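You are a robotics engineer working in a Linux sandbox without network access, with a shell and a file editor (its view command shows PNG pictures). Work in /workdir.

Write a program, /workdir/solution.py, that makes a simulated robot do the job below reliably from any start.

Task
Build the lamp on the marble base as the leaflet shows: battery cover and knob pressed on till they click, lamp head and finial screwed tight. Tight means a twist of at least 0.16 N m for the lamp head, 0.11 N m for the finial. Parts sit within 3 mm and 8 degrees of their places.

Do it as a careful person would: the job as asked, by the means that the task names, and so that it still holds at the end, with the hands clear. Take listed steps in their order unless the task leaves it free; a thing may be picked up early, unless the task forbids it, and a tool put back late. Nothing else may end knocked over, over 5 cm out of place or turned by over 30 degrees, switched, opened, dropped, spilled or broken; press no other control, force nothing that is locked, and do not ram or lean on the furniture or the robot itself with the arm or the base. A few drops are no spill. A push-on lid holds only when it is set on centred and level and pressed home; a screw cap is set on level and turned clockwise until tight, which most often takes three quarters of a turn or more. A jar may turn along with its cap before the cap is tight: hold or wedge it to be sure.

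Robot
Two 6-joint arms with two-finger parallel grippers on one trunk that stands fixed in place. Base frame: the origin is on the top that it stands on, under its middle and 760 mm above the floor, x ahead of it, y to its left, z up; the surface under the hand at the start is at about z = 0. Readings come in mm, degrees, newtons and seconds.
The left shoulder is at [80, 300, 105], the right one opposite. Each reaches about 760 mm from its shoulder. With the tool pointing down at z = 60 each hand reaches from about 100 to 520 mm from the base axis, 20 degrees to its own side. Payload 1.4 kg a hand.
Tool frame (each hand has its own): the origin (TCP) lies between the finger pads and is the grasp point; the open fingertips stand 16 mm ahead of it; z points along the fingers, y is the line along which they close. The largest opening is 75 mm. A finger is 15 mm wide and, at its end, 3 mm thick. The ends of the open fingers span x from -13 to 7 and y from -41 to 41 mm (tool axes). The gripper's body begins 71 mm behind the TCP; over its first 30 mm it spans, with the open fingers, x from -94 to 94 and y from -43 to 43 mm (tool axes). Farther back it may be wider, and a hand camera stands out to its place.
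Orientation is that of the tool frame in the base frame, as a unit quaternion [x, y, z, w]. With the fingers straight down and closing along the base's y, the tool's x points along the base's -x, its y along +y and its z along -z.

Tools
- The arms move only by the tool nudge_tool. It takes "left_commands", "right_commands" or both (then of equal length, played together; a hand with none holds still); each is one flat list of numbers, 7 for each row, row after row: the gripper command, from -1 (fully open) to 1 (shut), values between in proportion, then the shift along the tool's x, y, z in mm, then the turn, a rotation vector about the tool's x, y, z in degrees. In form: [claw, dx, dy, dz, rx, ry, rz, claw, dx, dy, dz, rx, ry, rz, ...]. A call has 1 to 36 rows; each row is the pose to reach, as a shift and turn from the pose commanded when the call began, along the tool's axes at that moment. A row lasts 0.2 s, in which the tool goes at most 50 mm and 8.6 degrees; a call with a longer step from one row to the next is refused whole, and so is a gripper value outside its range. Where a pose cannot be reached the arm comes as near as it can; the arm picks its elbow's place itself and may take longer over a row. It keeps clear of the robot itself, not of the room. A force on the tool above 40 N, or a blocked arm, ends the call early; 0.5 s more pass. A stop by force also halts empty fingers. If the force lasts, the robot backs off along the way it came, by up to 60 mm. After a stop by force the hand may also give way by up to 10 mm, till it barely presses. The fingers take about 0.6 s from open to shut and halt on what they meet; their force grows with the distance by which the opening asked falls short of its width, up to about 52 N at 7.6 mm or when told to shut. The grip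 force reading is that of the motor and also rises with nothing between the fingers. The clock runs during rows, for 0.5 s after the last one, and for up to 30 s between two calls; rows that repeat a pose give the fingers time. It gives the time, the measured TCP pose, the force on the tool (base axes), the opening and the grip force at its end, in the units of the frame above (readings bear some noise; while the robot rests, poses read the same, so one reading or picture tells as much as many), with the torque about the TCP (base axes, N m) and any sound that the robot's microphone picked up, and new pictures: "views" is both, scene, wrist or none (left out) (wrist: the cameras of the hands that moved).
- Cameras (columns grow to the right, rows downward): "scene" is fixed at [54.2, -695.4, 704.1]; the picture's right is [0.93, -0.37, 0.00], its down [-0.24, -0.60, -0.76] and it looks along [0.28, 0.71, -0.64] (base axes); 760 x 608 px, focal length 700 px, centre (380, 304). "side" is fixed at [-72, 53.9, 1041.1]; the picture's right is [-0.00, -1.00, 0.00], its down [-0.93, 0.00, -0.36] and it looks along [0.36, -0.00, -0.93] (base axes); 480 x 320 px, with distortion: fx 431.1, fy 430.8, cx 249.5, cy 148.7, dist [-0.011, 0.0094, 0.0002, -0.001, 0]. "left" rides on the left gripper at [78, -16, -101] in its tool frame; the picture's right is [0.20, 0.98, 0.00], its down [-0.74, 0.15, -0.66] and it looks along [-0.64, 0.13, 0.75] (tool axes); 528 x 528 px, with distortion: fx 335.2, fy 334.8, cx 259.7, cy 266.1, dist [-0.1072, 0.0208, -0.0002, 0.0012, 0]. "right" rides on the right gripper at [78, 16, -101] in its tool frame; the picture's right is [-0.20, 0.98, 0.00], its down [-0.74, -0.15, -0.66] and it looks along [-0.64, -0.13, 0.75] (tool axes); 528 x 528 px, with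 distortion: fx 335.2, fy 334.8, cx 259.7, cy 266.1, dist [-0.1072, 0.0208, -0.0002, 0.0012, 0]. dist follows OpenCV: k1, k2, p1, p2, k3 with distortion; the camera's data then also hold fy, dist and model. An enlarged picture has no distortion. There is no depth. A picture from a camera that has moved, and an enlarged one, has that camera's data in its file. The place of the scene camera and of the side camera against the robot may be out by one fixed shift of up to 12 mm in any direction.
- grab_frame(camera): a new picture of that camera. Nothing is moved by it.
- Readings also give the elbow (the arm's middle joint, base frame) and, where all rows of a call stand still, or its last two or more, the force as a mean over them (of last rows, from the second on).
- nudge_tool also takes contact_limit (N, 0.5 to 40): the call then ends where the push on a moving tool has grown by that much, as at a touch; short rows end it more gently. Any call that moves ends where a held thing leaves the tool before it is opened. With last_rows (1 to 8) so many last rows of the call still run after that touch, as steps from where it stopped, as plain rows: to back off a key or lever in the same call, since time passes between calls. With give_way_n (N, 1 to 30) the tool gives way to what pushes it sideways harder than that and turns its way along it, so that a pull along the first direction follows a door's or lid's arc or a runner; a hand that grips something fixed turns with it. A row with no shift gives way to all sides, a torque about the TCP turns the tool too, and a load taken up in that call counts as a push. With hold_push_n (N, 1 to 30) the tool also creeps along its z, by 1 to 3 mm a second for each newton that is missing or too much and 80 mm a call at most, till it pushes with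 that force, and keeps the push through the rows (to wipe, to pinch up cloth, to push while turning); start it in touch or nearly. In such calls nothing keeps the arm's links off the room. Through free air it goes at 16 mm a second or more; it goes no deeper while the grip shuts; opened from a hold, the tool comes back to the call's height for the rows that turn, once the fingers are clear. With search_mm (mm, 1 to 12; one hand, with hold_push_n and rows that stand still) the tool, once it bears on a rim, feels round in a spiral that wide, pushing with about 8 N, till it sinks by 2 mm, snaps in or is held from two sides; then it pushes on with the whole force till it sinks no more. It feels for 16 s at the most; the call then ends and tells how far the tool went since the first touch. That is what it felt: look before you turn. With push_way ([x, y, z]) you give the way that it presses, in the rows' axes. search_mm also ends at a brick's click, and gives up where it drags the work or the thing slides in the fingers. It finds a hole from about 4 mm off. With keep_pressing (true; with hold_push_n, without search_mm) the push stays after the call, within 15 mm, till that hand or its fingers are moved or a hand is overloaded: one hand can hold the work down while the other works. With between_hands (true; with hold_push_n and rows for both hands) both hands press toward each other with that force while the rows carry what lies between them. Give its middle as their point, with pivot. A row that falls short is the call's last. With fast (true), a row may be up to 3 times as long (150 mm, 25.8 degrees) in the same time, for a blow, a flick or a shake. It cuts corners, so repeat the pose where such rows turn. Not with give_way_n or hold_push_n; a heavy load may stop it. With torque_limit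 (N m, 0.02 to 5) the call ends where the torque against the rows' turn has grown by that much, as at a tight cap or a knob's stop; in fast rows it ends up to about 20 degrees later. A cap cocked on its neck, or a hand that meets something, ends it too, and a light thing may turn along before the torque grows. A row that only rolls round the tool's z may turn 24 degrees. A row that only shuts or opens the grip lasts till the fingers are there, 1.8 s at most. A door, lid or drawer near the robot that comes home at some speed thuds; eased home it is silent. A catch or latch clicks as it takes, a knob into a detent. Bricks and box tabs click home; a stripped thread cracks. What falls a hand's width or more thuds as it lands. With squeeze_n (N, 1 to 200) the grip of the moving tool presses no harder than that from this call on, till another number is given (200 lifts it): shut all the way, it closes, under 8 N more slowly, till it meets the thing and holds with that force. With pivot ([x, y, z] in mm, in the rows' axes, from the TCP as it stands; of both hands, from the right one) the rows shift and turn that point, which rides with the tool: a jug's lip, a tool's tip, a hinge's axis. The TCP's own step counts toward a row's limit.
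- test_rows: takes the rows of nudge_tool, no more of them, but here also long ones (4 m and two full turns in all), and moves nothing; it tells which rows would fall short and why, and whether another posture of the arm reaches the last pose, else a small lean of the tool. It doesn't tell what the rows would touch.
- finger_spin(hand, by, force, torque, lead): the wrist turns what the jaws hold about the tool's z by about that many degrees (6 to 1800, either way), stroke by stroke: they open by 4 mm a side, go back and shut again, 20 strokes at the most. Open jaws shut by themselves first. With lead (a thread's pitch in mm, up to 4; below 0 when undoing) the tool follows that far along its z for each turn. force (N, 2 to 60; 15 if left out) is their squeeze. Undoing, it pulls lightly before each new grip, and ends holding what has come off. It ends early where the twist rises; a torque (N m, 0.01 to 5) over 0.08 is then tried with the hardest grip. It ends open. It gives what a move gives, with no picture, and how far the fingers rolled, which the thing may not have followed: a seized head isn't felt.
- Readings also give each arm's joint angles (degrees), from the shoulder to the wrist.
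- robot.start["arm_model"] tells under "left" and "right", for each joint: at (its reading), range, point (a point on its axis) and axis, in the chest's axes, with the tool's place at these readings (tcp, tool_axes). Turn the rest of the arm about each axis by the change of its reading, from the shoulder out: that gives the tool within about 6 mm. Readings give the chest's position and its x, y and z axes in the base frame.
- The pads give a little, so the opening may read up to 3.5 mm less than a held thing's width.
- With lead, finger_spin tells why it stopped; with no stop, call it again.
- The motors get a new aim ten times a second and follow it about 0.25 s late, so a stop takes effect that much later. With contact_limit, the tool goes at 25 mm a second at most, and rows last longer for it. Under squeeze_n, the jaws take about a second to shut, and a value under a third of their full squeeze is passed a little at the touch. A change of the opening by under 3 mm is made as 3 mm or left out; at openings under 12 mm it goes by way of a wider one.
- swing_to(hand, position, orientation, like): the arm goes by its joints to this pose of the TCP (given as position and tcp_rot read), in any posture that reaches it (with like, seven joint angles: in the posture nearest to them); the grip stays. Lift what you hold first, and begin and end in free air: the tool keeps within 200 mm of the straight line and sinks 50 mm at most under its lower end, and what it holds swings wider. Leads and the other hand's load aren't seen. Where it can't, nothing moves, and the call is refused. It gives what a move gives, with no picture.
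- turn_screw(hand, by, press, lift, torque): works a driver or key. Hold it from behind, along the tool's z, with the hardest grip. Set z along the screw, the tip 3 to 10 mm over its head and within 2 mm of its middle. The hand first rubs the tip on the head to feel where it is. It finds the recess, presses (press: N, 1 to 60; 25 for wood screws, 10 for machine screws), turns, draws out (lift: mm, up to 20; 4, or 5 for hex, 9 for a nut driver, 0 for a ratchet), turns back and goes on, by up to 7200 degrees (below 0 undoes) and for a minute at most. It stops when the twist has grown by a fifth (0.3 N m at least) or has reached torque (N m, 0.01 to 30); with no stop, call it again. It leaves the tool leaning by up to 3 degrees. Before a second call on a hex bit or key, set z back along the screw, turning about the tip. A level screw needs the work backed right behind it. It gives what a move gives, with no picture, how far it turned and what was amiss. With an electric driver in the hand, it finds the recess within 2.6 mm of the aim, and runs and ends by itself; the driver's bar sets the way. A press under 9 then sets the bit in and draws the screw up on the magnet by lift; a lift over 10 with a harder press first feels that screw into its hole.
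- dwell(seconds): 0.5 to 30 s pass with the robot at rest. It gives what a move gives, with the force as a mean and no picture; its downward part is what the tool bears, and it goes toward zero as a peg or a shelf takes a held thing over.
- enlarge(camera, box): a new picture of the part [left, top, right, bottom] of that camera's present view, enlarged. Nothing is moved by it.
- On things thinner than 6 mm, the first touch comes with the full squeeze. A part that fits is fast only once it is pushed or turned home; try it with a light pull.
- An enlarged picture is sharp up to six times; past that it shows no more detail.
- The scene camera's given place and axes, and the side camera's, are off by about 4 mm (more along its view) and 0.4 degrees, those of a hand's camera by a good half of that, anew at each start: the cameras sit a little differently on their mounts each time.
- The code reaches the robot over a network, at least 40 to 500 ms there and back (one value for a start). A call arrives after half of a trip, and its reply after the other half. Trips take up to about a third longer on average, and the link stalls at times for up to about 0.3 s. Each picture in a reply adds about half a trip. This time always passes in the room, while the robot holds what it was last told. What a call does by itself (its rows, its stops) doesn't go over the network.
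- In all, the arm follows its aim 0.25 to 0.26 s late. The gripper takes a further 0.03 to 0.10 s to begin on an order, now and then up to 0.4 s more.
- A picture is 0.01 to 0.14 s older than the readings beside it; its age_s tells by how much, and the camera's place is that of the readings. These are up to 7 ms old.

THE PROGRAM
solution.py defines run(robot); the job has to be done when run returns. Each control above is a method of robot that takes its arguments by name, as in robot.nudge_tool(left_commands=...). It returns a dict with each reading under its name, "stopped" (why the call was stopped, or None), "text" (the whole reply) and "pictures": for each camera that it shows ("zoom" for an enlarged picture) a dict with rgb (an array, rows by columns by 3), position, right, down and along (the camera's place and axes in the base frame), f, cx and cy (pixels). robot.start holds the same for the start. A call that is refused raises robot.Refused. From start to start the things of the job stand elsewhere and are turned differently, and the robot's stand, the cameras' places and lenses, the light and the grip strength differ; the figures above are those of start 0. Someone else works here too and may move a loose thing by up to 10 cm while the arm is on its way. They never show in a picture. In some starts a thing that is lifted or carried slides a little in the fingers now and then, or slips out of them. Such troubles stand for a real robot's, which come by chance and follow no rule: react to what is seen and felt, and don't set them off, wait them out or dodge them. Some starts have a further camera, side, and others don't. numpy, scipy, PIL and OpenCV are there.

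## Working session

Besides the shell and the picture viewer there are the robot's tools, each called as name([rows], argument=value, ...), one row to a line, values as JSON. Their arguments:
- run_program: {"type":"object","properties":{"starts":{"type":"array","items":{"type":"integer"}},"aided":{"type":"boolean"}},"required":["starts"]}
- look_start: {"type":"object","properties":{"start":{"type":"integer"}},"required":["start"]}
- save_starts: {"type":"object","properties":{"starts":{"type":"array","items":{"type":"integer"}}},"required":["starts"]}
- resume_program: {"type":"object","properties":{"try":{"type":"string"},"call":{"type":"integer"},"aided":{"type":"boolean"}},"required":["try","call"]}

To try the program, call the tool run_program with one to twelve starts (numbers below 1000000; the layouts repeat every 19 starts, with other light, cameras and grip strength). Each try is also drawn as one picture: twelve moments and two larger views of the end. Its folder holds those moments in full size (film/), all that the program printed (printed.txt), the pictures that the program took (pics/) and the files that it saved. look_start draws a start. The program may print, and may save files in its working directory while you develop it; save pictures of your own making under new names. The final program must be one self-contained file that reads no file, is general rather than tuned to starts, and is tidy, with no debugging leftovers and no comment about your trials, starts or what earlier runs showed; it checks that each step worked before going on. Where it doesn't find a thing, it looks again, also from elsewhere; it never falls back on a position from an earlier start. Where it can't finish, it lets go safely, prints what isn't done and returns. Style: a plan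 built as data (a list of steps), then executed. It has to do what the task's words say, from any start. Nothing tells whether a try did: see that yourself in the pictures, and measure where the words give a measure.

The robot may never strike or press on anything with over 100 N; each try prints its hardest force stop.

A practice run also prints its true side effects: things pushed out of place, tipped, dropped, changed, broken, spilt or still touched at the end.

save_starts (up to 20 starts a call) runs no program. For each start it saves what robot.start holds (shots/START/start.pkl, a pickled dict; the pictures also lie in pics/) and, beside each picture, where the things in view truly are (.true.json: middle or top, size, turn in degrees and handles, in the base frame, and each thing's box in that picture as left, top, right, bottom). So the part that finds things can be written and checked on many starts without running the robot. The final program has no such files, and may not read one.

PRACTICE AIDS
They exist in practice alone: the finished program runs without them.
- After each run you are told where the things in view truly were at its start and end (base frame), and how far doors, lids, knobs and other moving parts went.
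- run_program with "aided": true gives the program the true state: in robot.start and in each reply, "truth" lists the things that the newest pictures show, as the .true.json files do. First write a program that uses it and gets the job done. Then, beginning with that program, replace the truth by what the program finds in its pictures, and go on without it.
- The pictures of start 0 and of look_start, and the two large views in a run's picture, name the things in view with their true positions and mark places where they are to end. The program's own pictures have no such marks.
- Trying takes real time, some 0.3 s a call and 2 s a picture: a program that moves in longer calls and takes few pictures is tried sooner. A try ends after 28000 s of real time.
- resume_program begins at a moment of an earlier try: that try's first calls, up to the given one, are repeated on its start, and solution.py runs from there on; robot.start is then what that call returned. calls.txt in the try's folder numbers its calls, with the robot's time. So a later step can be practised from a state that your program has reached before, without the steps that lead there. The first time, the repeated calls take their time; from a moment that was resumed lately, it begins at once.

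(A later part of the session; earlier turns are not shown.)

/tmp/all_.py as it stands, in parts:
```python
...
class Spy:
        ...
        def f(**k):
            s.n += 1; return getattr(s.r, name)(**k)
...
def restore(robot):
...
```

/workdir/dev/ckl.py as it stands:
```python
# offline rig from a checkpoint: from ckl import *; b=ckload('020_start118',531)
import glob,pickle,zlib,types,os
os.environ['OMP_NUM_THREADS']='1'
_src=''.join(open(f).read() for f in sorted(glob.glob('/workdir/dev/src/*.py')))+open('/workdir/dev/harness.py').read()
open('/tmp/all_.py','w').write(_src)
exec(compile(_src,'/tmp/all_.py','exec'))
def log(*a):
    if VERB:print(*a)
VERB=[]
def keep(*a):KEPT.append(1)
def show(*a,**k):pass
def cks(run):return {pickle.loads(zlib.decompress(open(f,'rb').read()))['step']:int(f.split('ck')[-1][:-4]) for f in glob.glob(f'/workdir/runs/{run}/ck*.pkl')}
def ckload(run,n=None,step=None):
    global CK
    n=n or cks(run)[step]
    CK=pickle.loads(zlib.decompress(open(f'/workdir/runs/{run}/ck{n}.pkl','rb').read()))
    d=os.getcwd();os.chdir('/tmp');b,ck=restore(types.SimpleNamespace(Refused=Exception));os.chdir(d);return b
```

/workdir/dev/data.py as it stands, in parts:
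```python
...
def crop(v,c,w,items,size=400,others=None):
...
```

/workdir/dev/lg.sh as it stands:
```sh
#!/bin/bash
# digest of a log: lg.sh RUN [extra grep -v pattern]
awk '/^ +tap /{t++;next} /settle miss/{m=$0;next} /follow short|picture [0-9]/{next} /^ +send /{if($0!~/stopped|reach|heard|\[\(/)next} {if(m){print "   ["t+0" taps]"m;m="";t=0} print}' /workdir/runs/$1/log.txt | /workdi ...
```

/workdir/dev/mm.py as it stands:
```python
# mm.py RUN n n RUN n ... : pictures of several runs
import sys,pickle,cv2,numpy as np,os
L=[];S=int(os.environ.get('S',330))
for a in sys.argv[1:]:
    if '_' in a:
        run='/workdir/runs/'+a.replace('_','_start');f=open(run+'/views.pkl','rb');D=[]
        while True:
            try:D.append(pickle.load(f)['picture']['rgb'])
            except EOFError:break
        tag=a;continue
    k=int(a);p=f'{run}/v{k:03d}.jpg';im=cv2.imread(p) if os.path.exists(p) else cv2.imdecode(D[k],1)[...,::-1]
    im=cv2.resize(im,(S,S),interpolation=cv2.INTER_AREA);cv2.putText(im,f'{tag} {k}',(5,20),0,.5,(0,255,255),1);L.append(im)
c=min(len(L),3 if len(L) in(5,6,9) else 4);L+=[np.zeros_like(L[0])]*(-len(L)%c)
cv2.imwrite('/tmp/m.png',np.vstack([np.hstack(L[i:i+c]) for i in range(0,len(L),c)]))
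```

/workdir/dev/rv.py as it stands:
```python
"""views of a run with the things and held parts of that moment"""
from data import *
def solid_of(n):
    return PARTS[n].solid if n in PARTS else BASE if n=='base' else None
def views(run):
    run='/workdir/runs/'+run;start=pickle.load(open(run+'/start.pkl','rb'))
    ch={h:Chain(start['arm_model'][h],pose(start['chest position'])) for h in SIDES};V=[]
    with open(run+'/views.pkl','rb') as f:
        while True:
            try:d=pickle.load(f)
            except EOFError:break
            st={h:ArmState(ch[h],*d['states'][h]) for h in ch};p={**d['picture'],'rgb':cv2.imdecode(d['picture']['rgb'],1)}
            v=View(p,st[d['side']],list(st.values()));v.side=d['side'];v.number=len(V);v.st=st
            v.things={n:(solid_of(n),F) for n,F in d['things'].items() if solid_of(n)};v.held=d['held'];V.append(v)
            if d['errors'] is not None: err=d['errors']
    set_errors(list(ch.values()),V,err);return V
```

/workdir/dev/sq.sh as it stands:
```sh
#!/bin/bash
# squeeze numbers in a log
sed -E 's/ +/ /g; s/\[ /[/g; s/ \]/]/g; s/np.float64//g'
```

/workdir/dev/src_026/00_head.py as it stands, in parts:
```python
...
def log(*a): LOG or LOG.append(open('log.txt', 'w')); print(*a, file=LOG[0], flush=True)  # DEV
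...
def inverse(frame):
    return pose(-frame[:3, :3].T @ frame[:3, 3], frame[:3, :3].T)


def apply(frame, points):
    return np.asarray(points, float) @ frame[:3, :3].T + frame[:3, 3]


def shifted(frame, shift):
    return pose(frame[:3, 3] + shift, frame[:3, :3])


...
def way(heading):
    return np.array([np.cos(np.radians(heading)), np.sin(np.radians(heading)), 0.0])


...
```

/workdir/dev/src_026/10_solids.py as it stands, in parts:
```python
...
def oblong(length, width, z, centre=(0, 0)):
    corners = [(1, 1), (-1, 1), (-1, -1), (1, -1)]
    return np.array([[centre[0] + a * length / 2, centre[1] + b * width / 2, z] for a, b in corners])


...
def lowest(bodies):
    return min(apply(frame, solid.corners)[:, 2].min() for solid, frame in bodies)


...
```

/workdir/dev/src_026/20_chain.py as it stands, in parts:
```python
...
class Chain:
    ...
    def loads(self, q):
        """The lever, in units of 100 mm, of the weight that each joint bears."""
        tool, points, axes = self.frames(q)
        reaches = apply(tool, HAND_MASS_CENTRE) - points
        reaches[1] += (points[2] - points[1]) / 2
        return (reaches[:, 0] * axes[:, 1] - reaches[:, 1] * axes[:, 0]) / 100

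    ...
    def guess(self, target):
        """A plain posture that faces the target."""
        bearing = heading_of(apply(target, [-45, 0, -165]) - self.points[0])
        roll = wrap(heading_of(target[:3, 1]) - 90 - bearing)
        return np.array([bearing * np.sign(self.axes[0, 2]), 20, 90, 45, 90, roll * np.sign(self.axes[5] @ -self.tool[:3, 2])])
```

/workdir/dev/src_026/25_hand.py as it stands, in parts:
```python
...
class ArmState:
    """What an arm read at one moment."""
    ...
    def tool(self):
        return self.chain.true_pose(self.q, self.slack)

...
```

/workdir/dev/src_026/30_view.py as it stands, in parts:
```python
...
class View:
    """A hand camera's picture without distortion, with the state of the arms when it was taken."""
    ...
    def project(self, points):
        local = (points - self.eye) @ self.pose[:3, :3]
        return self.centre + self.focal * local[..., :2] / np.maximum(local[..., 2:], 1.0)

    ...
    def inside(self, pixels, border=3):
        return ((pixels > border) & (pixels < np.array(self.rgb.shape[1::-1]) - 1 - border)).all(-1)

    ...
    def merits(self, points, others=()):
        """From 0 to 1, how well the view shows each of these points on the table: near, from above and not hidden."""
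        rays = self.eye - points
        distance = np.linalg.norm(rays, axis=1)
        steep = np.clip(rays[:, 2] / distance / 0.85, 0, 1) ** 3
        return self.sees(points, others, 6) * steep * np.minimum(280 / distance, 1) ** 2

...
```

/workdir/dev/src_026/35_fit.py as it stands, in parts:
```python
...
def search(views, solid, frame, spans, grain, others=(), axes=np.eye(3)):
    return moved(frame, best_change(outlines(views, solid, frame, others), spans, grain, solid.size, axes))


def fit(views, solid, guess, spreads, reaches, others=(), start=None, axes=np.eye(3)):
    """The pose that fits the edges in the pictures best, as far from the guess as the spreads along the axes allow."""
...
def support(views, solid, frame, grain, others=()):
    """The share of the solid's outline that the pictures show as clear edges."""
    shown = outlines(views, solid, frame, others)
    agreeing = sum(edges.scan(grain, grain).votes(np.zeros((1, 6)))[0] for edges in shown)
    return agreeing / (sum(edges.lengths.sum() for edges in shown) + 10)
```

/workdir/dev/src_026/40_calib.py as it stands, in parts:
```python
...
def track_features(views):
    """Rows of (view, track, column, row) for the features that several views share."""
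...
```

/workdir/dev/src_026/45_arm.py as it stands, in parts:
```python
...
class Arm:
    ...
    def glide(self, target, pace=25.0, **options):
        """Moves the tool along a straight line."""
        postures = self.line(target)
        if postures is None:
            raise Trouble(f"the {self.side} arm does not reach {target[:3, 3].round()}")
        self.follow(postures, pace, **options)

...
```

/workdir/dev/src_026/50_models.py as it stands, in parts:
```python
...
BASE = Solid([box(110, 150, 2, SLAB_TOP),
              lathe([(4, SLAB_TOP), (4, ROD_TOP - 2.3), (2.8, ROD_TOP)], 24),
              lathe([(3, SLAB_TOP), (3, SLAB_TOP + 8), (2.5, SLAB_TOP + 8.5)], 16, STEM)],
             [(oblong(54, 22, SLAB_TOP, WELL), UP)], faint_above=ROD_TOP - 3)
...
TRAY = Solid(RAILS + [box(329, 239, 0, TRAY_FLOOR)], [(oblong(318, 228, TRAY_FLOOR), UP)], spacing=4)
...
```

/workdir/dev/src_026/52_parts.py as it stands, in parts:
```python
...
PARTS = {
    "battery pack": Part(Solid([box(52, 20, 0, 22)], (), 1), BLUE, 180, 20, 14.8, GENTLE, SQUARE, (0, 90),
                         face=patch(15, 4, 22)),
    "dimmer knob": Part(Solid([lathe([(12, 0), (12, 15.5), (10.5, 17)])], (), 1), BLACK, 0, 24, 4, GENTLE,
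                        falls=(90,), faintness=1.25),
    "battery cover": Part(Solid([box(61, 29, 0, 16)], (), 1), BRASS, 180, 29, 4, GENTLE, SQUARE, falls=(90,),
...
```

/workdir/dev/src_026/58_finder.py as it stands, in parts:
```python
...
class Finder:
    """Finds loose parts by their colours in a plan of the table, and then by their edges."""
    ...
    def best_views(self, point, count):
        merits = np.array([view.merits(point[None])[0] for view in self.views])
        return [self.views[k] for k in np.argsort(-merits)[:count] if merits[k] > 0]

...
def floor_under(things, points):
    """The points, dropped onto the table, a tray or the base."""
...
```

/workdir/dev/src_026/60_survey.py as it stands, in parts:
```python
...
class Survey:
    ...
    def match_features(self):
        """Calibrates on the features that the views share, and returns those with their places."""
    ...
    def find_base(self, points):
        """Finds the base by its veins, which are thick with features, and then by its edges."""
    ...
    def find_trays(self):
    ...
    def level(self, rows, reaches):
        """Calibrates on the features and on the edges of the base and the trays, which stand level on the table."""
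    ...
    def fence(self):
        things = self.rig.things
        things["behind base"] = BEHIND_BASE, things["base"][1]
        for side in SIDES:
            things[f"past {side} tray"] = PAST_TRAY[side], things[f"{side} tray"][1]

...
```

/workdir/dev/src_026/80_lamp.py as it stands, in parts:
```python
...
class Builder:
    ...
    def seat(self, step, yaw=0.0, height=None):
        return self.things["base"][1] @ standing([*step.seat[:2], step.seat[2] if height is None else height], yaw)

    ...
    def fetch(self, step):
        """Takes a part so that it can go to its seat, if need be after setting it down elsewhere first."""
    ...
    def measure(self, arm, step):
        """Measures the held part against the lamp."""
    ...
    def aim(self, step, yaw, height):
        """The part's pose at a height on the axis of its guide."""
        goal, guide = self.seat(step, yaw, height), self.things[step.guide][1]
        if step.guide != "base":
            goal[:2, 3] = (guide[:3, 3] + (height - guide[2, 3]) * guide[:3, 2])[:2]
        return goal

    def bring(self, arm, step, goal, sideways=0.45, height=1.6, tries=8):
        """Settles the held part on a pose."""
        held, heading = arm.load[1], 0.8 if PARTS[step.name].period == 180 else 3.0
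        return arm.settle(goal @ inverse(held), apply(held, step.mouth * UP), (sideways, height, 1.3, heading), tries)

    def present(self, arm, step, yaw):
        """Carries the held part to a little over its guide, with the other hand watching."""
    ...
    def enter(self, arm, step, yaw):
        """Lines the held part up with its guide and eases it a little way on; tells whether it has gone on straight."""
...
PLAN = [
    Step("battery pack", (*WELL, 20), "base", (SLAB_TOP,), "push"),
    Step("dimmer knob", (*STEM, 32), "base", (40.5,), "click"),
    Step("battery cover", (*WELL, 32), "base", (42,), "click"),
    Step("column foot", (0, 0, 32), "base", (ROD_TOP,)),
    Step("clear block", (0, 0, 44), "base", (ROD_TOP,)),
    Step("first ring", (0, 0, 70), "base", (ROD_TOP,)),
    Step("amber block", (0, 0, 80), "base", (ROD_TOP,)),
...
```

View /tmp/m.png

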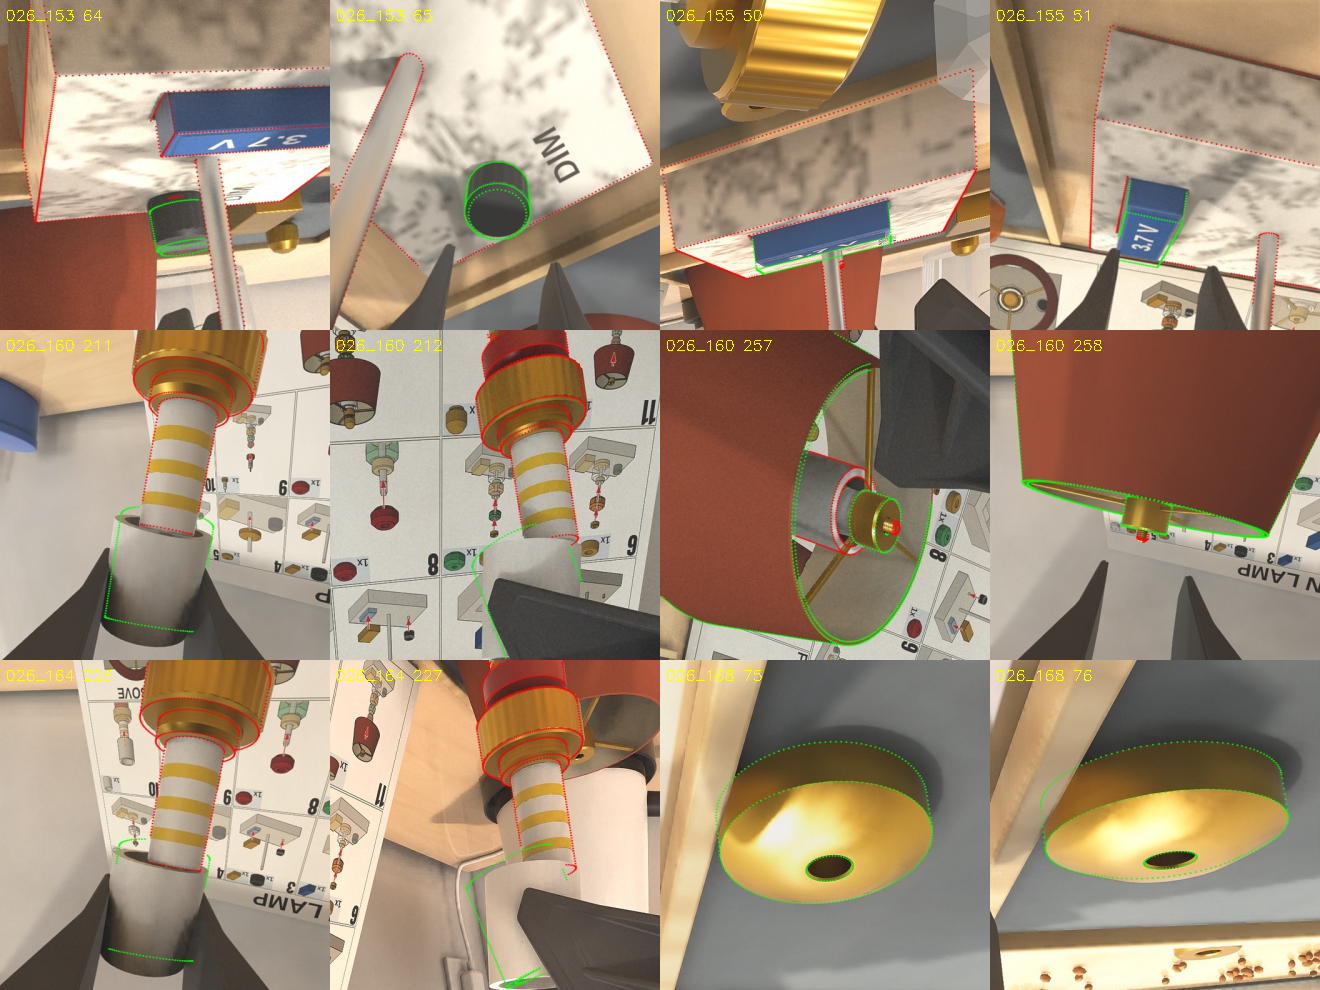

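```bash
cd /workdir/dev && grep -H "CHECK battery pack" ../runs/026_*/log.txt | ./sq.sh | sed 's/.*start//;s/.log.txt: CHECK battery pack//' | tr '\n' ';'; echo; W=140 ./lg.sh 026_start156 "^ +File|~~|weight|watch|lamp seen|swing|^cover|review|face|cameras|CHECKP|landed|locate|fingers [lr]|inspect|found" | sed -n '/STEP battery cover/,/STEP col/p' | sed 's/sight.*support/sight/' | awk 'NR<9||NR>42' | cut -c1-110;  python3 mm.py 026_156 87 88 89 90 93 94 126 127
```

```text
152 [0.03 0.46 -0.39] 0.8;153 [-0.2 0.2 0.2] 0.1;154 [0.46 -0.08 -0.63] 0.9;155 [-0.39 0.28 3.25] 0.7;155 [-0.63 -0.05 0.18] 1.1;156 [-0.48 -0.23 0.21] 0.8;157 [0.07 0.23 0.25] 0.1;159 [-0.07 -0.18 0.01] 0.2;160 [0.18 0.35 0.54] 0.6;163 [-0.02 0.06 -0.03] 0.7;164 [-0.41 0.12 0.19] 0.2;168 [-0.13 0.62 -0.13] 2.3;169 [-0.26 -0.15 0.43] 0.4;
STEP battery cover
 way -17.377381220383796 ('right', 15, (-6.5)) relay -inf
 [0 taps] settle miss [4.22 -2.07 -0.05 -0.19 0.22 -0.43]
 [1 taps] settle miss [0.11 -1.03 0.42 -0.8 0.23 0.11]
 sight [0.36 0.71] off [-3.85 0.78 62.29] lean 0.9 [83, 84]
 [2 taps] settle miss [0.25 0.17 0.56 0.18 0.23 0.23]
 sight [0.67 0.49] off [-0.95 -0.72 46.1] lean 0.3 [85, 86]
 [6 taps] settle miss [-0.17 0.08 0.8 0.14 0.36 0.24]
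 AGAIN
 [4 taps] settle miss [0.24 0.38 -0.22 0.61 0.02 -0.17]
 sight [0.42 0.7] off [-0.51 -0.26 47.38] lean 0.8 [120, 121]
 [13 taps] settle miss [-0.05 -0.02 -4.88 1.23 -0.72 0.48]
 sight [0.77 0.43] off [0.09 -0.35 41.32] lean 1.4 [122, 123]
 AGAIN
 [3 taps] settle miss [0.33 -0.19 -0.73 -0.45 -0.27 0.16]
 sight [0.41 0.7] off [-0.73 0.23 47.51] lean 0.6 [124, 125]
 [12 taps] settle miss [-0.07 0.03 -4.29 1.17 -1.22 0.21]
 sight [0.75 0.42] off [-0.5 -0.32 40.84] lean 2.5 [126, 127]
 AGAIN
TROUBLE the battery cover does not go on [' self.attempt(step)', ' File "solution.py", line 2078, in attempt']
 [0 taps] settle miss [-1.99 0.83 -0.91 0.23 0.18 0.2]
 way -33.31310595011256 ('right', 15, (-22.5)) relay -23.187646165322775
 [0 taps] settle miss [1.83 -2.4 0.33 -0.34 -0.34 0.13]
 [1 taps] settle miss [-0.08 -0.4 -0.6 0.47 0.16 0.11]
 [1 taps] settle miss [0.12 0.56 -0.01 0.45 -0.41 -0.09]
 way -16.45487741426468 ('right', 15, (-5.6)) relay -inf
 [0 taps] settle miss [0.97 -1.21 0.67 0.34 -1.42 0.07]
 [1 taps] settle miss [-1.17 0.25 -0.13 0.63 -0.47 0.34]
 sight [0.24 0.24] off [1.54 0.63 59.54] lean 0.2 [139, 140]
 [1 taps] settle miss [0.31 -0.18 1.2 0.04 -0.1 0.78]
 sight [0.64 0.57] off [6.72 -0.22 47.7] lean 0.4 [141, 142]
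 [4 taps] settle miss [-0.09 0.49 0.78 0.34 -0.55 0.13]
 sight [0.61 0.67] off [1.56 -1. 46.32] lean 0.5 [143, 144]
 [2 taps] settle miss [-0.43 -0.26 0.73 -0.15 0.11 0.31]
 sight [0.58 0.59] off [-0.03 1.01 46.05] lean 1.1 [145, 146]
 [11 taps] settle miss [-0.58 -0.13 0.36 0.49 -1.93 0.12]
 sight [0.45 0.53] off [0.01 -0.8 34.32] lean 1.2 [147, 148]
 lowered [0.28 -0.66 0.31] wanted [-0. 0. 0.]
 press 14 
 press 24 
 press 34 
 press 42 
TROUBLE the battery cover does not go home [' self.press(arm, step, yaw)', ' File "solution.py", line 1948, in
 sight [0.69 0.63] off [0.19 -0.32 31.54] lean 0.2 [149, 150]
 [0 taps] settle miss [1.96 0.58 3.46 0.28 -0.5 0.52]
 [1 taps] settle miss [-0.87 -0.45 -0.5 0.01 1.12 0.25]
 lowered [2.74 3.83 -0.15] wanted [-0. 0. 0.]
 press 14 snap
 sight [0.82 0.6] off [-0.13 0.31 31.87] lean 0.1 [154, 155]
 CHECK battery cover [-0.13 0.31 -0.13] 0.1
STEP column foot
```

View /tmp/m.png

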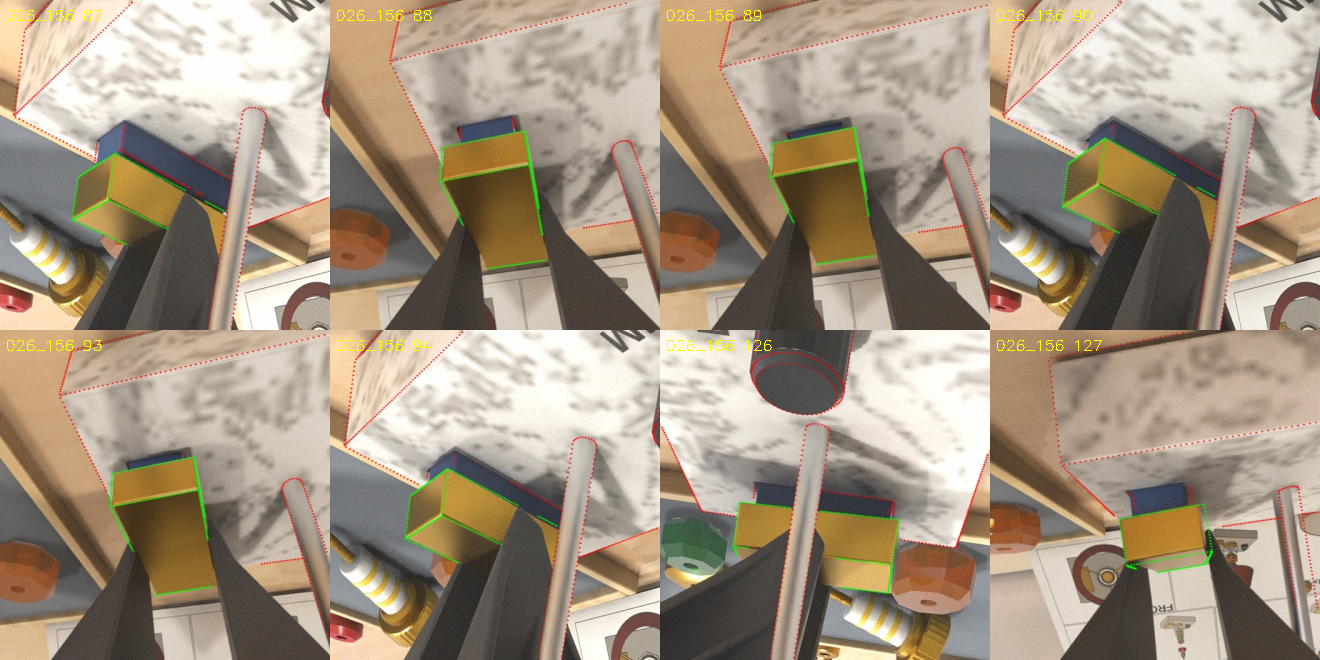

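```bash
cd /workdir/dev && L=../runs/026_start156/log.txt; grep -n snap $L | ./sq.sh | cut -c1-150; for p in "88 right:picture 89" "146 :picture 147"; do echo; sed -n "/picture ${p%%:*}/,/${p##*:}/p" $L | grep -E "tap|send" | ./sq.sh | sed -E 's/ send \w+ 4 [0-9.]+//; s/lag \[[^]]*\]//; s/\] [0-9.]+ $/]/' | paste - - | cut -c1-170; done
```

```text
425: send left 11 486.5 [393.87 -2.43 52.1] lag [-0.07 -0.14 0.36 -0.43 0.15 -0.07] F [-0.1, -0.3, 4.1] 22.9 [('heard', 'snap')]
426: press 24 snap
1237: fingers right 1011.2 36.4 0.0 [388.24 -106.09 49.48] snap
1270: press 14 snap

 [399.2 -104.47 64.12]  F [0.0, -0.3, -0.4]	 tap [0. 0.31 0. 0. -0.37 -0.32] gone [-0.07 0.2 -0. 0. -0.61 -0.4]
 [399.27 -104.87 60.82]  F [-0.2, 0.0, -0.2]	 tap [0. 0.44 0. 0. 0.45 0.39] gone [0.04 0.52 0.01 -0.01 0.42 0.5]
 [399.61 -104.91 60.24]  F [-0.2, -0.4, 1.2]	 tap [0. 0.36 0. -0.16 0. -0.46] gone [0.11 0.1 -0.01 -0.11 -0. -0.5]
 [399.61 -104.9 60.24]  F [0.4, -0.2, 0.5]	 tap [0. 0.26 0. 0. 0. 0.32] gone [0.04 -0.01 0.01 0.01 -0.02 0.2]
 [399.58 -104.93 59.8]  F [-0.9, -1.9, 1.4]	 tap [0. 0.62 0. -0.16 0. 0.] gone [0. 0.08 -0.01 0. 0. -0.]
 [399.61 -105.2 59.71]  F [-1.5, -1.1, 2.1]	 tap [0. 0.55 0. -0.16 0. 0.] gone [-0.01 0.01 -0.06 0.03 0.11 -0.]

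 [387.06 -105.58 63.91]  F [-0.2, 0.7, 1.2]	 tap [0. 0. 0. 0. 0.38 -1.09] gone [-0.05 0.02 -0.02 -0.03 0.12 -1.2]
 [386.73 -105.65 60.32]  F [-0.9, 0.0, 0.8]	 tap [0. 0.31 0. 0. 0.23 0.38] gone [0.05 0.63 -0. 0.04 0.08 0.4]
 [387.17 -105.99 62.49]  F [-1.4, -1.0, -0.5]	 tap [0. -0.31 0. 0. 0.16 0.] gone [0.08 -0.43 0.03 -0.02 0.21 -0.]
 [386.91 -106.01 59.14]  F [1.1, 0.1, 3.0]	 tap [0. 0.43 0. 0. 0. 0.18] gone [-0.03 0.62 0.02 0.01 -0.03 0.21]
 [386.79 -106.1 58.78]  F [-2.4, -0.9, -0.1]	 tap [0. 0. 0. -0.11 0. -0.32] gone [-0.04 0.06 -0.08 0.04 -0.08 -0.21]
 [386.8 -106.09 58.79]  F [-0.5, 0.0, 1.4]	 tap [0. 0. 0. -0.15 0. 0.] gone [-0.02 0. -0. -0. 0.01 -0.]
 [386.83 -106.08 58.79]  F [-0.6, -0.1, 0.5]	 tap [0. 0. 0. -0.14 0. 0.] gone [-0.03 0. -0.01 -0.01 -0.03 0.01]
 [386.99 -106.06 58.81]  F [-0.7, -0.1, 1.6]	 tap [0. 0.21 0. -0.17 0. 0.] gone [-0.03 0.01 -0.02 -0.03 0.02 -0.1]
 [387.13 -105.98 58.82]  F [-1.8, 0.0, 2.2]	 tap [0. 0.21 0. -0.13 0. 0.] gone [-0. -0.02 0.05 -0.04 0. 0.]
 [387.63 -105.74 51.72]  F [-0.7, -0.9, -0.6]	 tap [0. 0.55 0. -0.17 0. 0.] gone [-0.01 1.19 -0.09 -0.28 0. 0.1]
 [387.86 -105.58 54.17]  F [-0.3, 0.6, -0.6]	 tap [0. -0.49 0. 0.14 0. 0.] gone [0.04 -0.47 0.04 0.02 0.08 0.]
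```

```bash
cd /workdir/dev && cat > e30.py <<'E'
def run(robot):
    b, ck = restore(robot); step = PLAN[ck['step']]
    try:
        hold, yaw = b.fetch(step); arm = hold.arm; b.present(arm, step, yaw)
        at = lambda z, bias=0: shifted(b.aim(step, yaw, z), bias)
        off = lambda: (inverse(b.seat(step, 0, 0)) @ arm.tool() @ arm.load[1])[:3, 3]
        while not b.enter(arm, step, yaw): arm.glide(at(177) @ inverse(arm.load[1]), 12, free=False)
        for h, r in [(0, 0), (0, 0), (0, 0), (30, 4), (120, 4), (210, 4), (300, 4), (30, 7), (210, 7), (120, 7), (300, 7)]:
            o = off()
            arm.glide(at(149, r * way(h)) @ inverse(arm.load[1]), 12, free=False)
            log('EXP', h, r, 'from', o, 'to', off(), arm.reply[arm.side + '_wrist_force'])
            if off()[2] > 153:
                b.measure(arm, step); log('EXP   seen', off())
                for k in range(3):
                    b.bring(arm, step, at(off()[2] - 3), 0.45, 1.5, 2); log('EXP   tapped', off())
                    if off()[2] < 153: break
            arm.glide(at(163) @ inverse(arm.load[1]), 12, free=False); b.bring(arm, step, at(165), .7, 1.5, 3)
            b.measure(arm, step)
    except Exception: log(traceback.format_exc()); print(traceback.format_exc()[-200:])
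E
python3 build.py e30.py ../runs/026_start163/ck230.pkl
```

```text
calls 230 step 3
2251 lines
```

resume_program(try="026_start163", call=230)

```text
start 163: the program ran to its end; ended at 632 s after 104 calls; force stops 0; side effects: lamp cup is still touched; picture: runs/027_start163/film.png
truly, at the start (base frame, mm): column foot middle [399.0, -139.0, 11.0], turned 178.0 degrees; clear block middle [303.0, -365.0, 13.0], turned 150.0 degrees; spacer ring middle [504.0, -132.0, 10.0], turned -87.0 degrees; amber block middle [485.0, -352.0, 12.0], turned -104.0 degrees; spacer ring middle [501.0, -217.0, 10.0], turned 5.0 degrees; green block middle [442.0, -223.0, 15.0], turned -89.0 degrees; spacer ring middle [241.0, -256.0, 10.0], turned -27.0 degrees; red bead middle [327.0, -153.0, 14.0], turned -9.0 degrees; battery pack middle [301.0, 296.0, 16.0], turned 9.0 degrees; diffuser tube middle [246.0, 165.0, 26.0], turned -84.0 degrees; lampshade middle [433.0, 255.0, 49.0], turned -84.0 degrees; battery cover middle [316.0, 233.0, 13.0], turned 102.0 degrees; dimmer knob middle [198.0, 385.0, 9.0], turned 6.0 degrees; lamp head middle [347.0, -254.0, 19.0], turned 28.0 degrees; finial middle [255.0, 282.0, 17.0], turned 45.0 degrees; lamp parts tray middle [358.0, 247.0, 6.0], turned -84.0 degrees
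truly, at the end (base frame, mm): column foot middle [416.0, 26.0, 175.0], turned -160.0 degrees; clear block middle [303.0, -365.0, 13.0], turned 150.0 degrees; spacer ring middle [504.0, -132.0, 10.0], turned -87.0 degrees; amber block middle [485.0, -352.0, 12.0], turned -104.0 degrees; spacer ring middle [501.0, -217.0, 10.0], turned 5.0 degrees; green block middle [442.0, -223.0, 15.0], turned -89.0 degrees; spacer ring middle [241.0, -256.0, 10.0], turned -27.0 degrees; red bead middle [327.0, -153.0, 14.0], turned -9.0 degrees; battery pack middle [422.0, -25.0, 31.0], turned 94.0 degrees; diffuser tube middle [246.0, 165.0, 26.0], turned -84.0 degrees; lampshade middle [433.0, 255.0, 49.0], turned -84.0 degrees; battery cover middle [422.0, -25.0, 40.0], turned 94.0 degrees; dimmer knob middle [414.0, 79.0, 41.0], turned 103.0 degrees; lamp head middle [348.0, -255.0, 19.0], turned -3.0 degrees; finial middle [255.0, 282.0, 17.0], turned 45.0 degrees; marble lamp base middle [418.0, 27.0, 85.0], turned -85.0 degrees
truly, parts that move: kettle lid turns from 0 (shut) to 82 (open) degrees: -0 at the start, -0 to -0 on the way, -0 at the end
```

```bash
cd /workdir/dev; grep -E "EXP|  sight|Trace|Trouble" ../runs/027_start163/log.txt | ./sq.sh | sed 's/sight \(\[[^]]*\]\).*support/sight \1/' | cut -c1-130
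```

```text
 sight [-0.49 -0.37 0.04] [0.72 0.64] off [-0.48 -0.16 185.74] lean 0.6 [6, 7]
 sight [0.69 -0.01 -0.16] [0.65 0.69] off [0.89 0.03 173.84] lean 0.2 [8, 9]
 sight [0.32 -0. -0.02] [0.68 0.65] off [0.19 -0.21 165.29] lean 1.1 [10, 11]
EXP 0 0 from [0.19 -0.21 165.29] to [1.43 0.64 163.6] [1.8, 1.0, 3.8]
 sight [-0.5 -0.28 0.25] [0.64 0.69] off [0.91 0.4 163.84] lean 1.1 [12, 13]
EXP seen [0.91 0.4 163.84]
EXP tapped [-0.06 -0.08 162.11]
EXP tapped [0.2 0.1 160.45]
EXP tapped [0.09 -0.02 157.76]
 sight [-0.55 0.73 0.17] [0.69 0.67] off [-1.05 0.26 165.78] lean 0.2 [14, 15]
EXP 0 0 from [-1.05 0.26 165.78] to [0.52 0.09 147.72] [3.4, 3.9, 1.2]
 sight [0.11 -0.2 -0.19] [0.66 0.68] off [-0.33 -0.63 164.06] lean 0.4 [16, 17]
EXP 0 0 from [-0.33 -0.63 164.06] to [0.6 -0.52 147.72] [0.4, 0.5, -0.7]
 sight [0. 0.19 0.] [0.69 0.64] off [-0.46 -0.02 164.82] lean 0.3 [18, 19]
EXP 30 4 from [-0.46 -0.02 164.82] to [1.03 0.42 147.85] [-0.4, -0.5, 1.2]
 sight [0.03 0.04 -0.12] [0.63 0.72] off [-0.59 -0.54 162.57] lean 0.3 [20, 21]
EXP 120 4 from [-0.59 -0.54 162.57] to [-0.16 1.17 147.13] [3.2, 2.5, 0.7]
 sight [0.58 -0.85 -0.08] [0.69 0.62] off [0.26 -1.01 165.78] lean 0.3 [22, 23]
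EXP 210 4 from [0.26 -1.01 165.78] to [-0.12 -0.35 150.32] [3.3, 3.2, 0.3]
 sight [-0.06 0.04 0.08] [0.63 0.69] off [-0.4 -0.28 163.82] lean 0.3 [24, 25]
EXP 300 4 from [-0.4 -0.28 163.82] to [0.95 -1.04 148.88] [3.3, 4.5, 0.4]
 sight [-0.5 0.51 -0.04] [0.72 0.64] off [-0.85 -0.04 163.1] lean 0.3 [26, 27]
EXP 30 7 from [-0.85 -0.04 163.1] to [0.94 0.65 146.34] [-1.8, -1.8, 0.0]
 sight [0.11 -0.44 0.06] [0.63 0.7] off [0.88 0.05 166.06] lean 0.2 [28, 29]
EXP 210 7 from [0.88 0.05 166.06] to [0.06 -0.55 152.64] [4.2, 3.1, 1.1]
 sight [-0.04 -0.11 0.03] [0.67 0.62] off [-0.56 -0.85 163.99] lean 0.7 [30, 31]
EXP 120 7 from [-0.56 -0.85 163.99] to [-0.07 1.03 148.81] [-0.1, -1.5, -0.4]
 sight [0.31 -0.22 -0.04] [0.63 0.7] off [0.42 0.02 163.44] lean 0.2 [32, 33]
EXP 300 7 from [0.42 0.02 163.44] to [1.1 -1.01 150.27] [2.7, 3.7, 0.0]
 sight [-0.8 0.51 0.05] [0.67 0.62] off [-1.85 -0.39 164.88] lean 0.6 [34, 35]
```

```bash
cd /workdir/dev && for r in ../runs/02[036]_*; do echo -n "${r: -3}: $(grep -E "^level" $r/log.txt | tail -1| awk '{printf "%.2f",$3}') $(sed -n '/STEP lamp head/,/PULL/p' $r/log.txt | grep "  sight" | tail -1 | sed -E 's/.*off \[([^]]*)\].*/\1/' | awk '{print $3}') | "; done; cat > t66.py <<'E'
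from rv import *
import zlib,glob
run='026_start163';V=views(run)
ck=pickle.loads(zlib.decompress(open(sorted(glob.glob(f'/workdir/runs/{run}/ck*.pkl'))[0],'rb').read()))
T=ck['things'];items=[(TRAY,T['left tray'],(0,255,0)),(TRAY,T['right tray'],(0,255,0)),(BASE,T['base'],(0,0,255))]
ims=[]
for n in('left tray','right tray'):
    for c in oblong(330,240,8):
        p=apply(T[n],c);v=max(V[2:36],key=lambda v:v.merits(p[None])[0]*v.inside(v.project(p),40));ims.append(crop(v,p,70,items,300))
p=apply(T['base'],[0,0,165])
for k in (2,5,8,11):ims.append(crop(V[k],p,50,items,300))
cv2.imwrite('/tmp/m.png',np.vstack([np.hstack(ims[i:i+4]) for i in(0,4,8)]));print();print(ck['errors'].reshape(2,-1)[:,:21])
E
python3 t66.py
```

```text
114: 0.62 167.41 | 115: 0.45 167.42 | 116: 0.52 167.53 | 117: 0.55  | 118: 0.65 167.34 | 122: 0.65 168.14 | 130: 0.45 167.13 | 138: 0.79 165.99 | 139: 0.76 167.09 | 140: 0.87 166.77 | 142: 0.43 167.74 | 143: 0.58 167.53 | 144: 0.75  | 145: 0.53  | 146: 0.56 167.78 | 147: 0.66 166.94 | 148: 0.71 166.08 | 150: 0.47  | 151: 0.49 167.54 | 152: 0.50 167.61 | 153: 0.49 167.95 | 154: 0.77  | 155: 0.77 166.66 | 156: 0.58 166.86 | 157: 0.69 167.2 | 159: 0.77 167.25 | 160: 0.85 167.93 | 163: 0.82  | 164: 0.46 167.31 | 168: 0.40 167.92 | 169: 0.47 167.54 | 
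[[-0.18  1.19 -1.    0.17  0.62 -2.    3.78  1.01 -0.6  -0.11 -0.26  0.    1.04  0.4  -0.59  0.08 -0.32  0.   -0.31  0.02 -0.12]
 [ 0.88  1.61 -3.97  0.52  1.9   2.21 -0.83  2.52 -2.04 -0.29  0.05 -0.01 -1.05 -0.41 -1.74  0.    0.02  0.    0.16 -0.21  0.02]]
```

View /tmp/m.png

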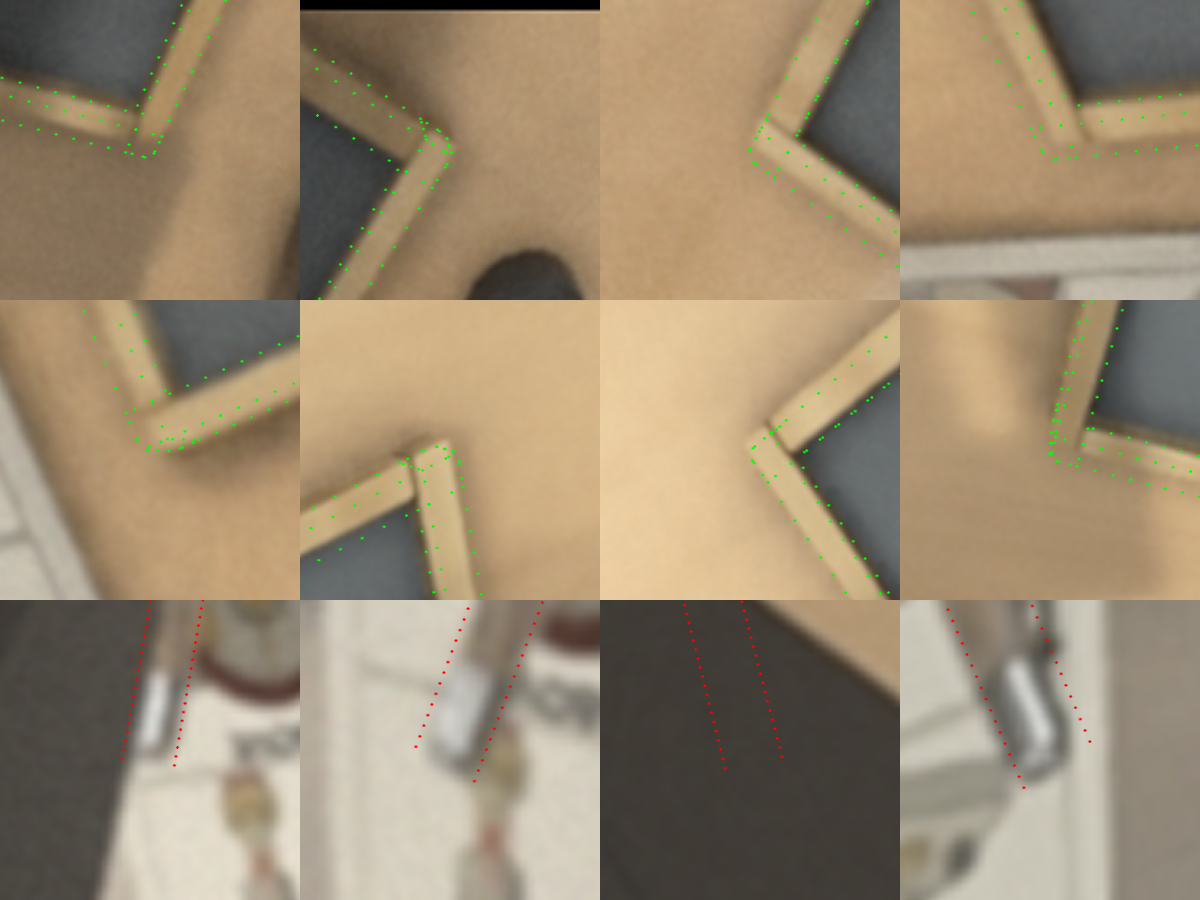

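```bash
cd /workdir/dev && mkdir -p sv && cat > svl.py <<'E'
"""replay of surveys: s=survey('026_163') gives a Survey with views, cached feature rows and the run's own result"""
from ckl import *
import sys
ALL=[d.split('/')[-1].replace('_start','_') for d in sorted(glob.glob('/workdir/runs/02[036]_*')+glob.glob('/workdir/runs/0[3-9]?_start1??')+glob.glob('/workdir/runs/02[89]_start1??')) if glob.glob(d+'/ck*.pkl')]
def rawviews(run,upto=10**9):
    D=[]
    with open(f'/workdir/runs/{run}/views.pkl','rb') as f:
        while len(D)<upto:
            try:D.append(pickle.load(f))
            except EOFError:break
    return D
def mkview(rig,d,k=0):
    st={h:ArmState(a.chain,*d['states'][h]) for h,a in rig.arms.items()}
    v=View({**d['picture'],'rgb':cv2.imdecode(d['picture']['rgb'],1)},st[d['side']],list(st.values()));v.number=k;v.side=d['side'];v.d=d;return v
def survey(tag):
    run=tag.replace('_','_start');b=ckload(run,step=0);s=b.survey;s.b=b;s.old=dict(s.rig.things),s.errors.copy()
    D=rawviews(run,37);s.all=s.views=[mkview(s.rig,d,k) for k,d in enumerate(D) if k>1 and not any(n in PARTS for n in d['things'])]
    p=f'/workdir/dev/sv/{tag}.rows'
    if not os.path.exists(p):pickle.dump({12:track_features(s.all[:12]),len(s.all):track_features(s.all)},open(p,'wb'))
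    s.rows=pickle.load(open(p,'rb'));return s
def recal(s):
    import ckl
    tf=ckl.track_features;ckl.track_features=lambda v:s.rows[len(v)]
    T=s.rig.things
    for n in list(T):
        if n in PARTS or 'tray' in n or 'base' in n:del T[n]
    s.errors=np.zeros_like(s.errors);s.views=s.all[:12]
    rows,pts=s.match_features();s.find_base(pts);s.level(rows,[4,2.5]);s.find_trays();s.fence()
    s.views=s.all;rows=s.match_features()[0];ckl.track_features=tf
    return rows
def grade(s,guess):
    T=s.rig.things;f=Finder(T,s.views);S=[];Z=[]
    for n in ('battery pack','battery cover','column foot','amber block','green block','red bead','dimmer knob','first ring','lampshade'):
        F=guess[n][1];sol=PARTS[n].solid;vs=f.best_views(apply(F,sol.middle),10)
        F=search(vs,sol,F,[8,8,3,0,0,0],1.5);F=fit(vs,sol,F,[3,3,3,.1,.1,3],[2,1.5,1]);S.append(support(vs,sol,F,1.));Z.append(lowest([(sol,F)])-floor_under(T,F[None,:3,3])[0,2])
    return f'sup {np.mean(S):.2f} z {np.mean(Z):+.1f}~{np.std(Z):.1f} base {support(s.views,BASE,T["base"][1],1.):.2f}'
E
cat > t67.py <<'E'
from svl import *
for tag in ALL[int(sys.argv[1])::2]:
    t=time.time();s=survey(tag);g=grade(s,s.old[0]);rows=recal(s)
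    pickle.dump((rows,s.errors,{n:f for n,(_,f) in s.rig.things.items()},g),open(f'sv/{tag}.pre','wb'))
    print(tag,g,round(time.time()-t),flush=True)
E
(python3 t67.py 0 > /tmp/a0 2>&1 & python3 t67.py 1 > /tmp/a1 2>&1; wait); sort /tmp/a0 /tmp/a1 | tail -5
```

```text
Still running in the background as job /tmp/bash_jobs.1000/e5d52ea6d9a5 (pid 16512).
```

```bash
cd /workdir/dev; cat /tmp/a0 | tail -40; cat /tmp/a1 | tail -40; ls /tmp/bash_jobs.1000/e5d52ea6d9a5; wc src/*; nproc; free -m
```

```text
020_114 sup 0.68 z -1.1~0.6 base 0.63 63
020_116 sup 0.59 z -0.0~1.2 base 0.63 63
020_118 sup 0.64 z -0.7~0.6 base 0.62 56
020_130 sup 0.66 z +0.4~0.5 base 0.67 56
023_139 sup 0.60 z -2.4~1.1 base 0.49 64
023_142 sup 0.66 z +0.0~0.4 base 0.66 60
023_144 sup 0.64 z -1.2~1.7 base 0.57 66
023_146 sup 0.63 z -0.2~0.6 base 0.64 58
023_148 sup 0.57 z -2.8~1.4 base 0.49 65
023_151 sup 0.62 z +0.2~0.4 base 0.64 66
020_115 sup 0.67 z -0.1~0.6 base 0.66 55
020_117 sup 0.64 z -0.1~0.8 base 0.65 56
020_122 sup 0.59 z +0.6~0.9 base 0.62 59
023_138 sup 0.66 z -1.9~1.3 base 0.53 55
023_140 sup 0.64 z -2.2~1.1 base 0.37 60
023_143 sup 0.67 z -1.0~1.2 base 0.64 58
023_145 sup 0.66 z -0.9~1.0 base 0.62 71
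023_147 sup 0.64 z -0.7~1.4 base 0.62 64
023_150 sup 0.66 z +0.0~0.3 base 0.64 60
026_152 sup 0.66 z -0.1~0.4 base 0.66 67
026_154 sup 0.63 z -2.4~1.4 base 0.47 60
pid
stderr
stdout
waiter
   113    457   3897 src/00_head.py
   104    639   5618 src/10_solids.py
    98    573   4682 src/20_chain.py
    37    210   1555 src/25_hand.py
    79    443   4058 src/30_view.py
   165   1229   9685 src/35_fit.py
    69    407   3543 src/40_calib.py
   232   1485  12902 src/45_arm.py
    28    246   1769 src/50_models.py
   120    918   6663 src/52_parts.py
   156   1099   8611 src/55_rig.py
   147   1072   8731 src/58_finder.py
   216   1364  12486 src/60_survey.py
   175   1206   9554 src/70_hands.py
   455   2865  24979 src/80_lamp.py
  2194  14213 118733 total
2
               total        used        free      shared  buff/cache   available
Mem:            3984        1278        2376          13         587        2706
Swap:              0           0           0
```

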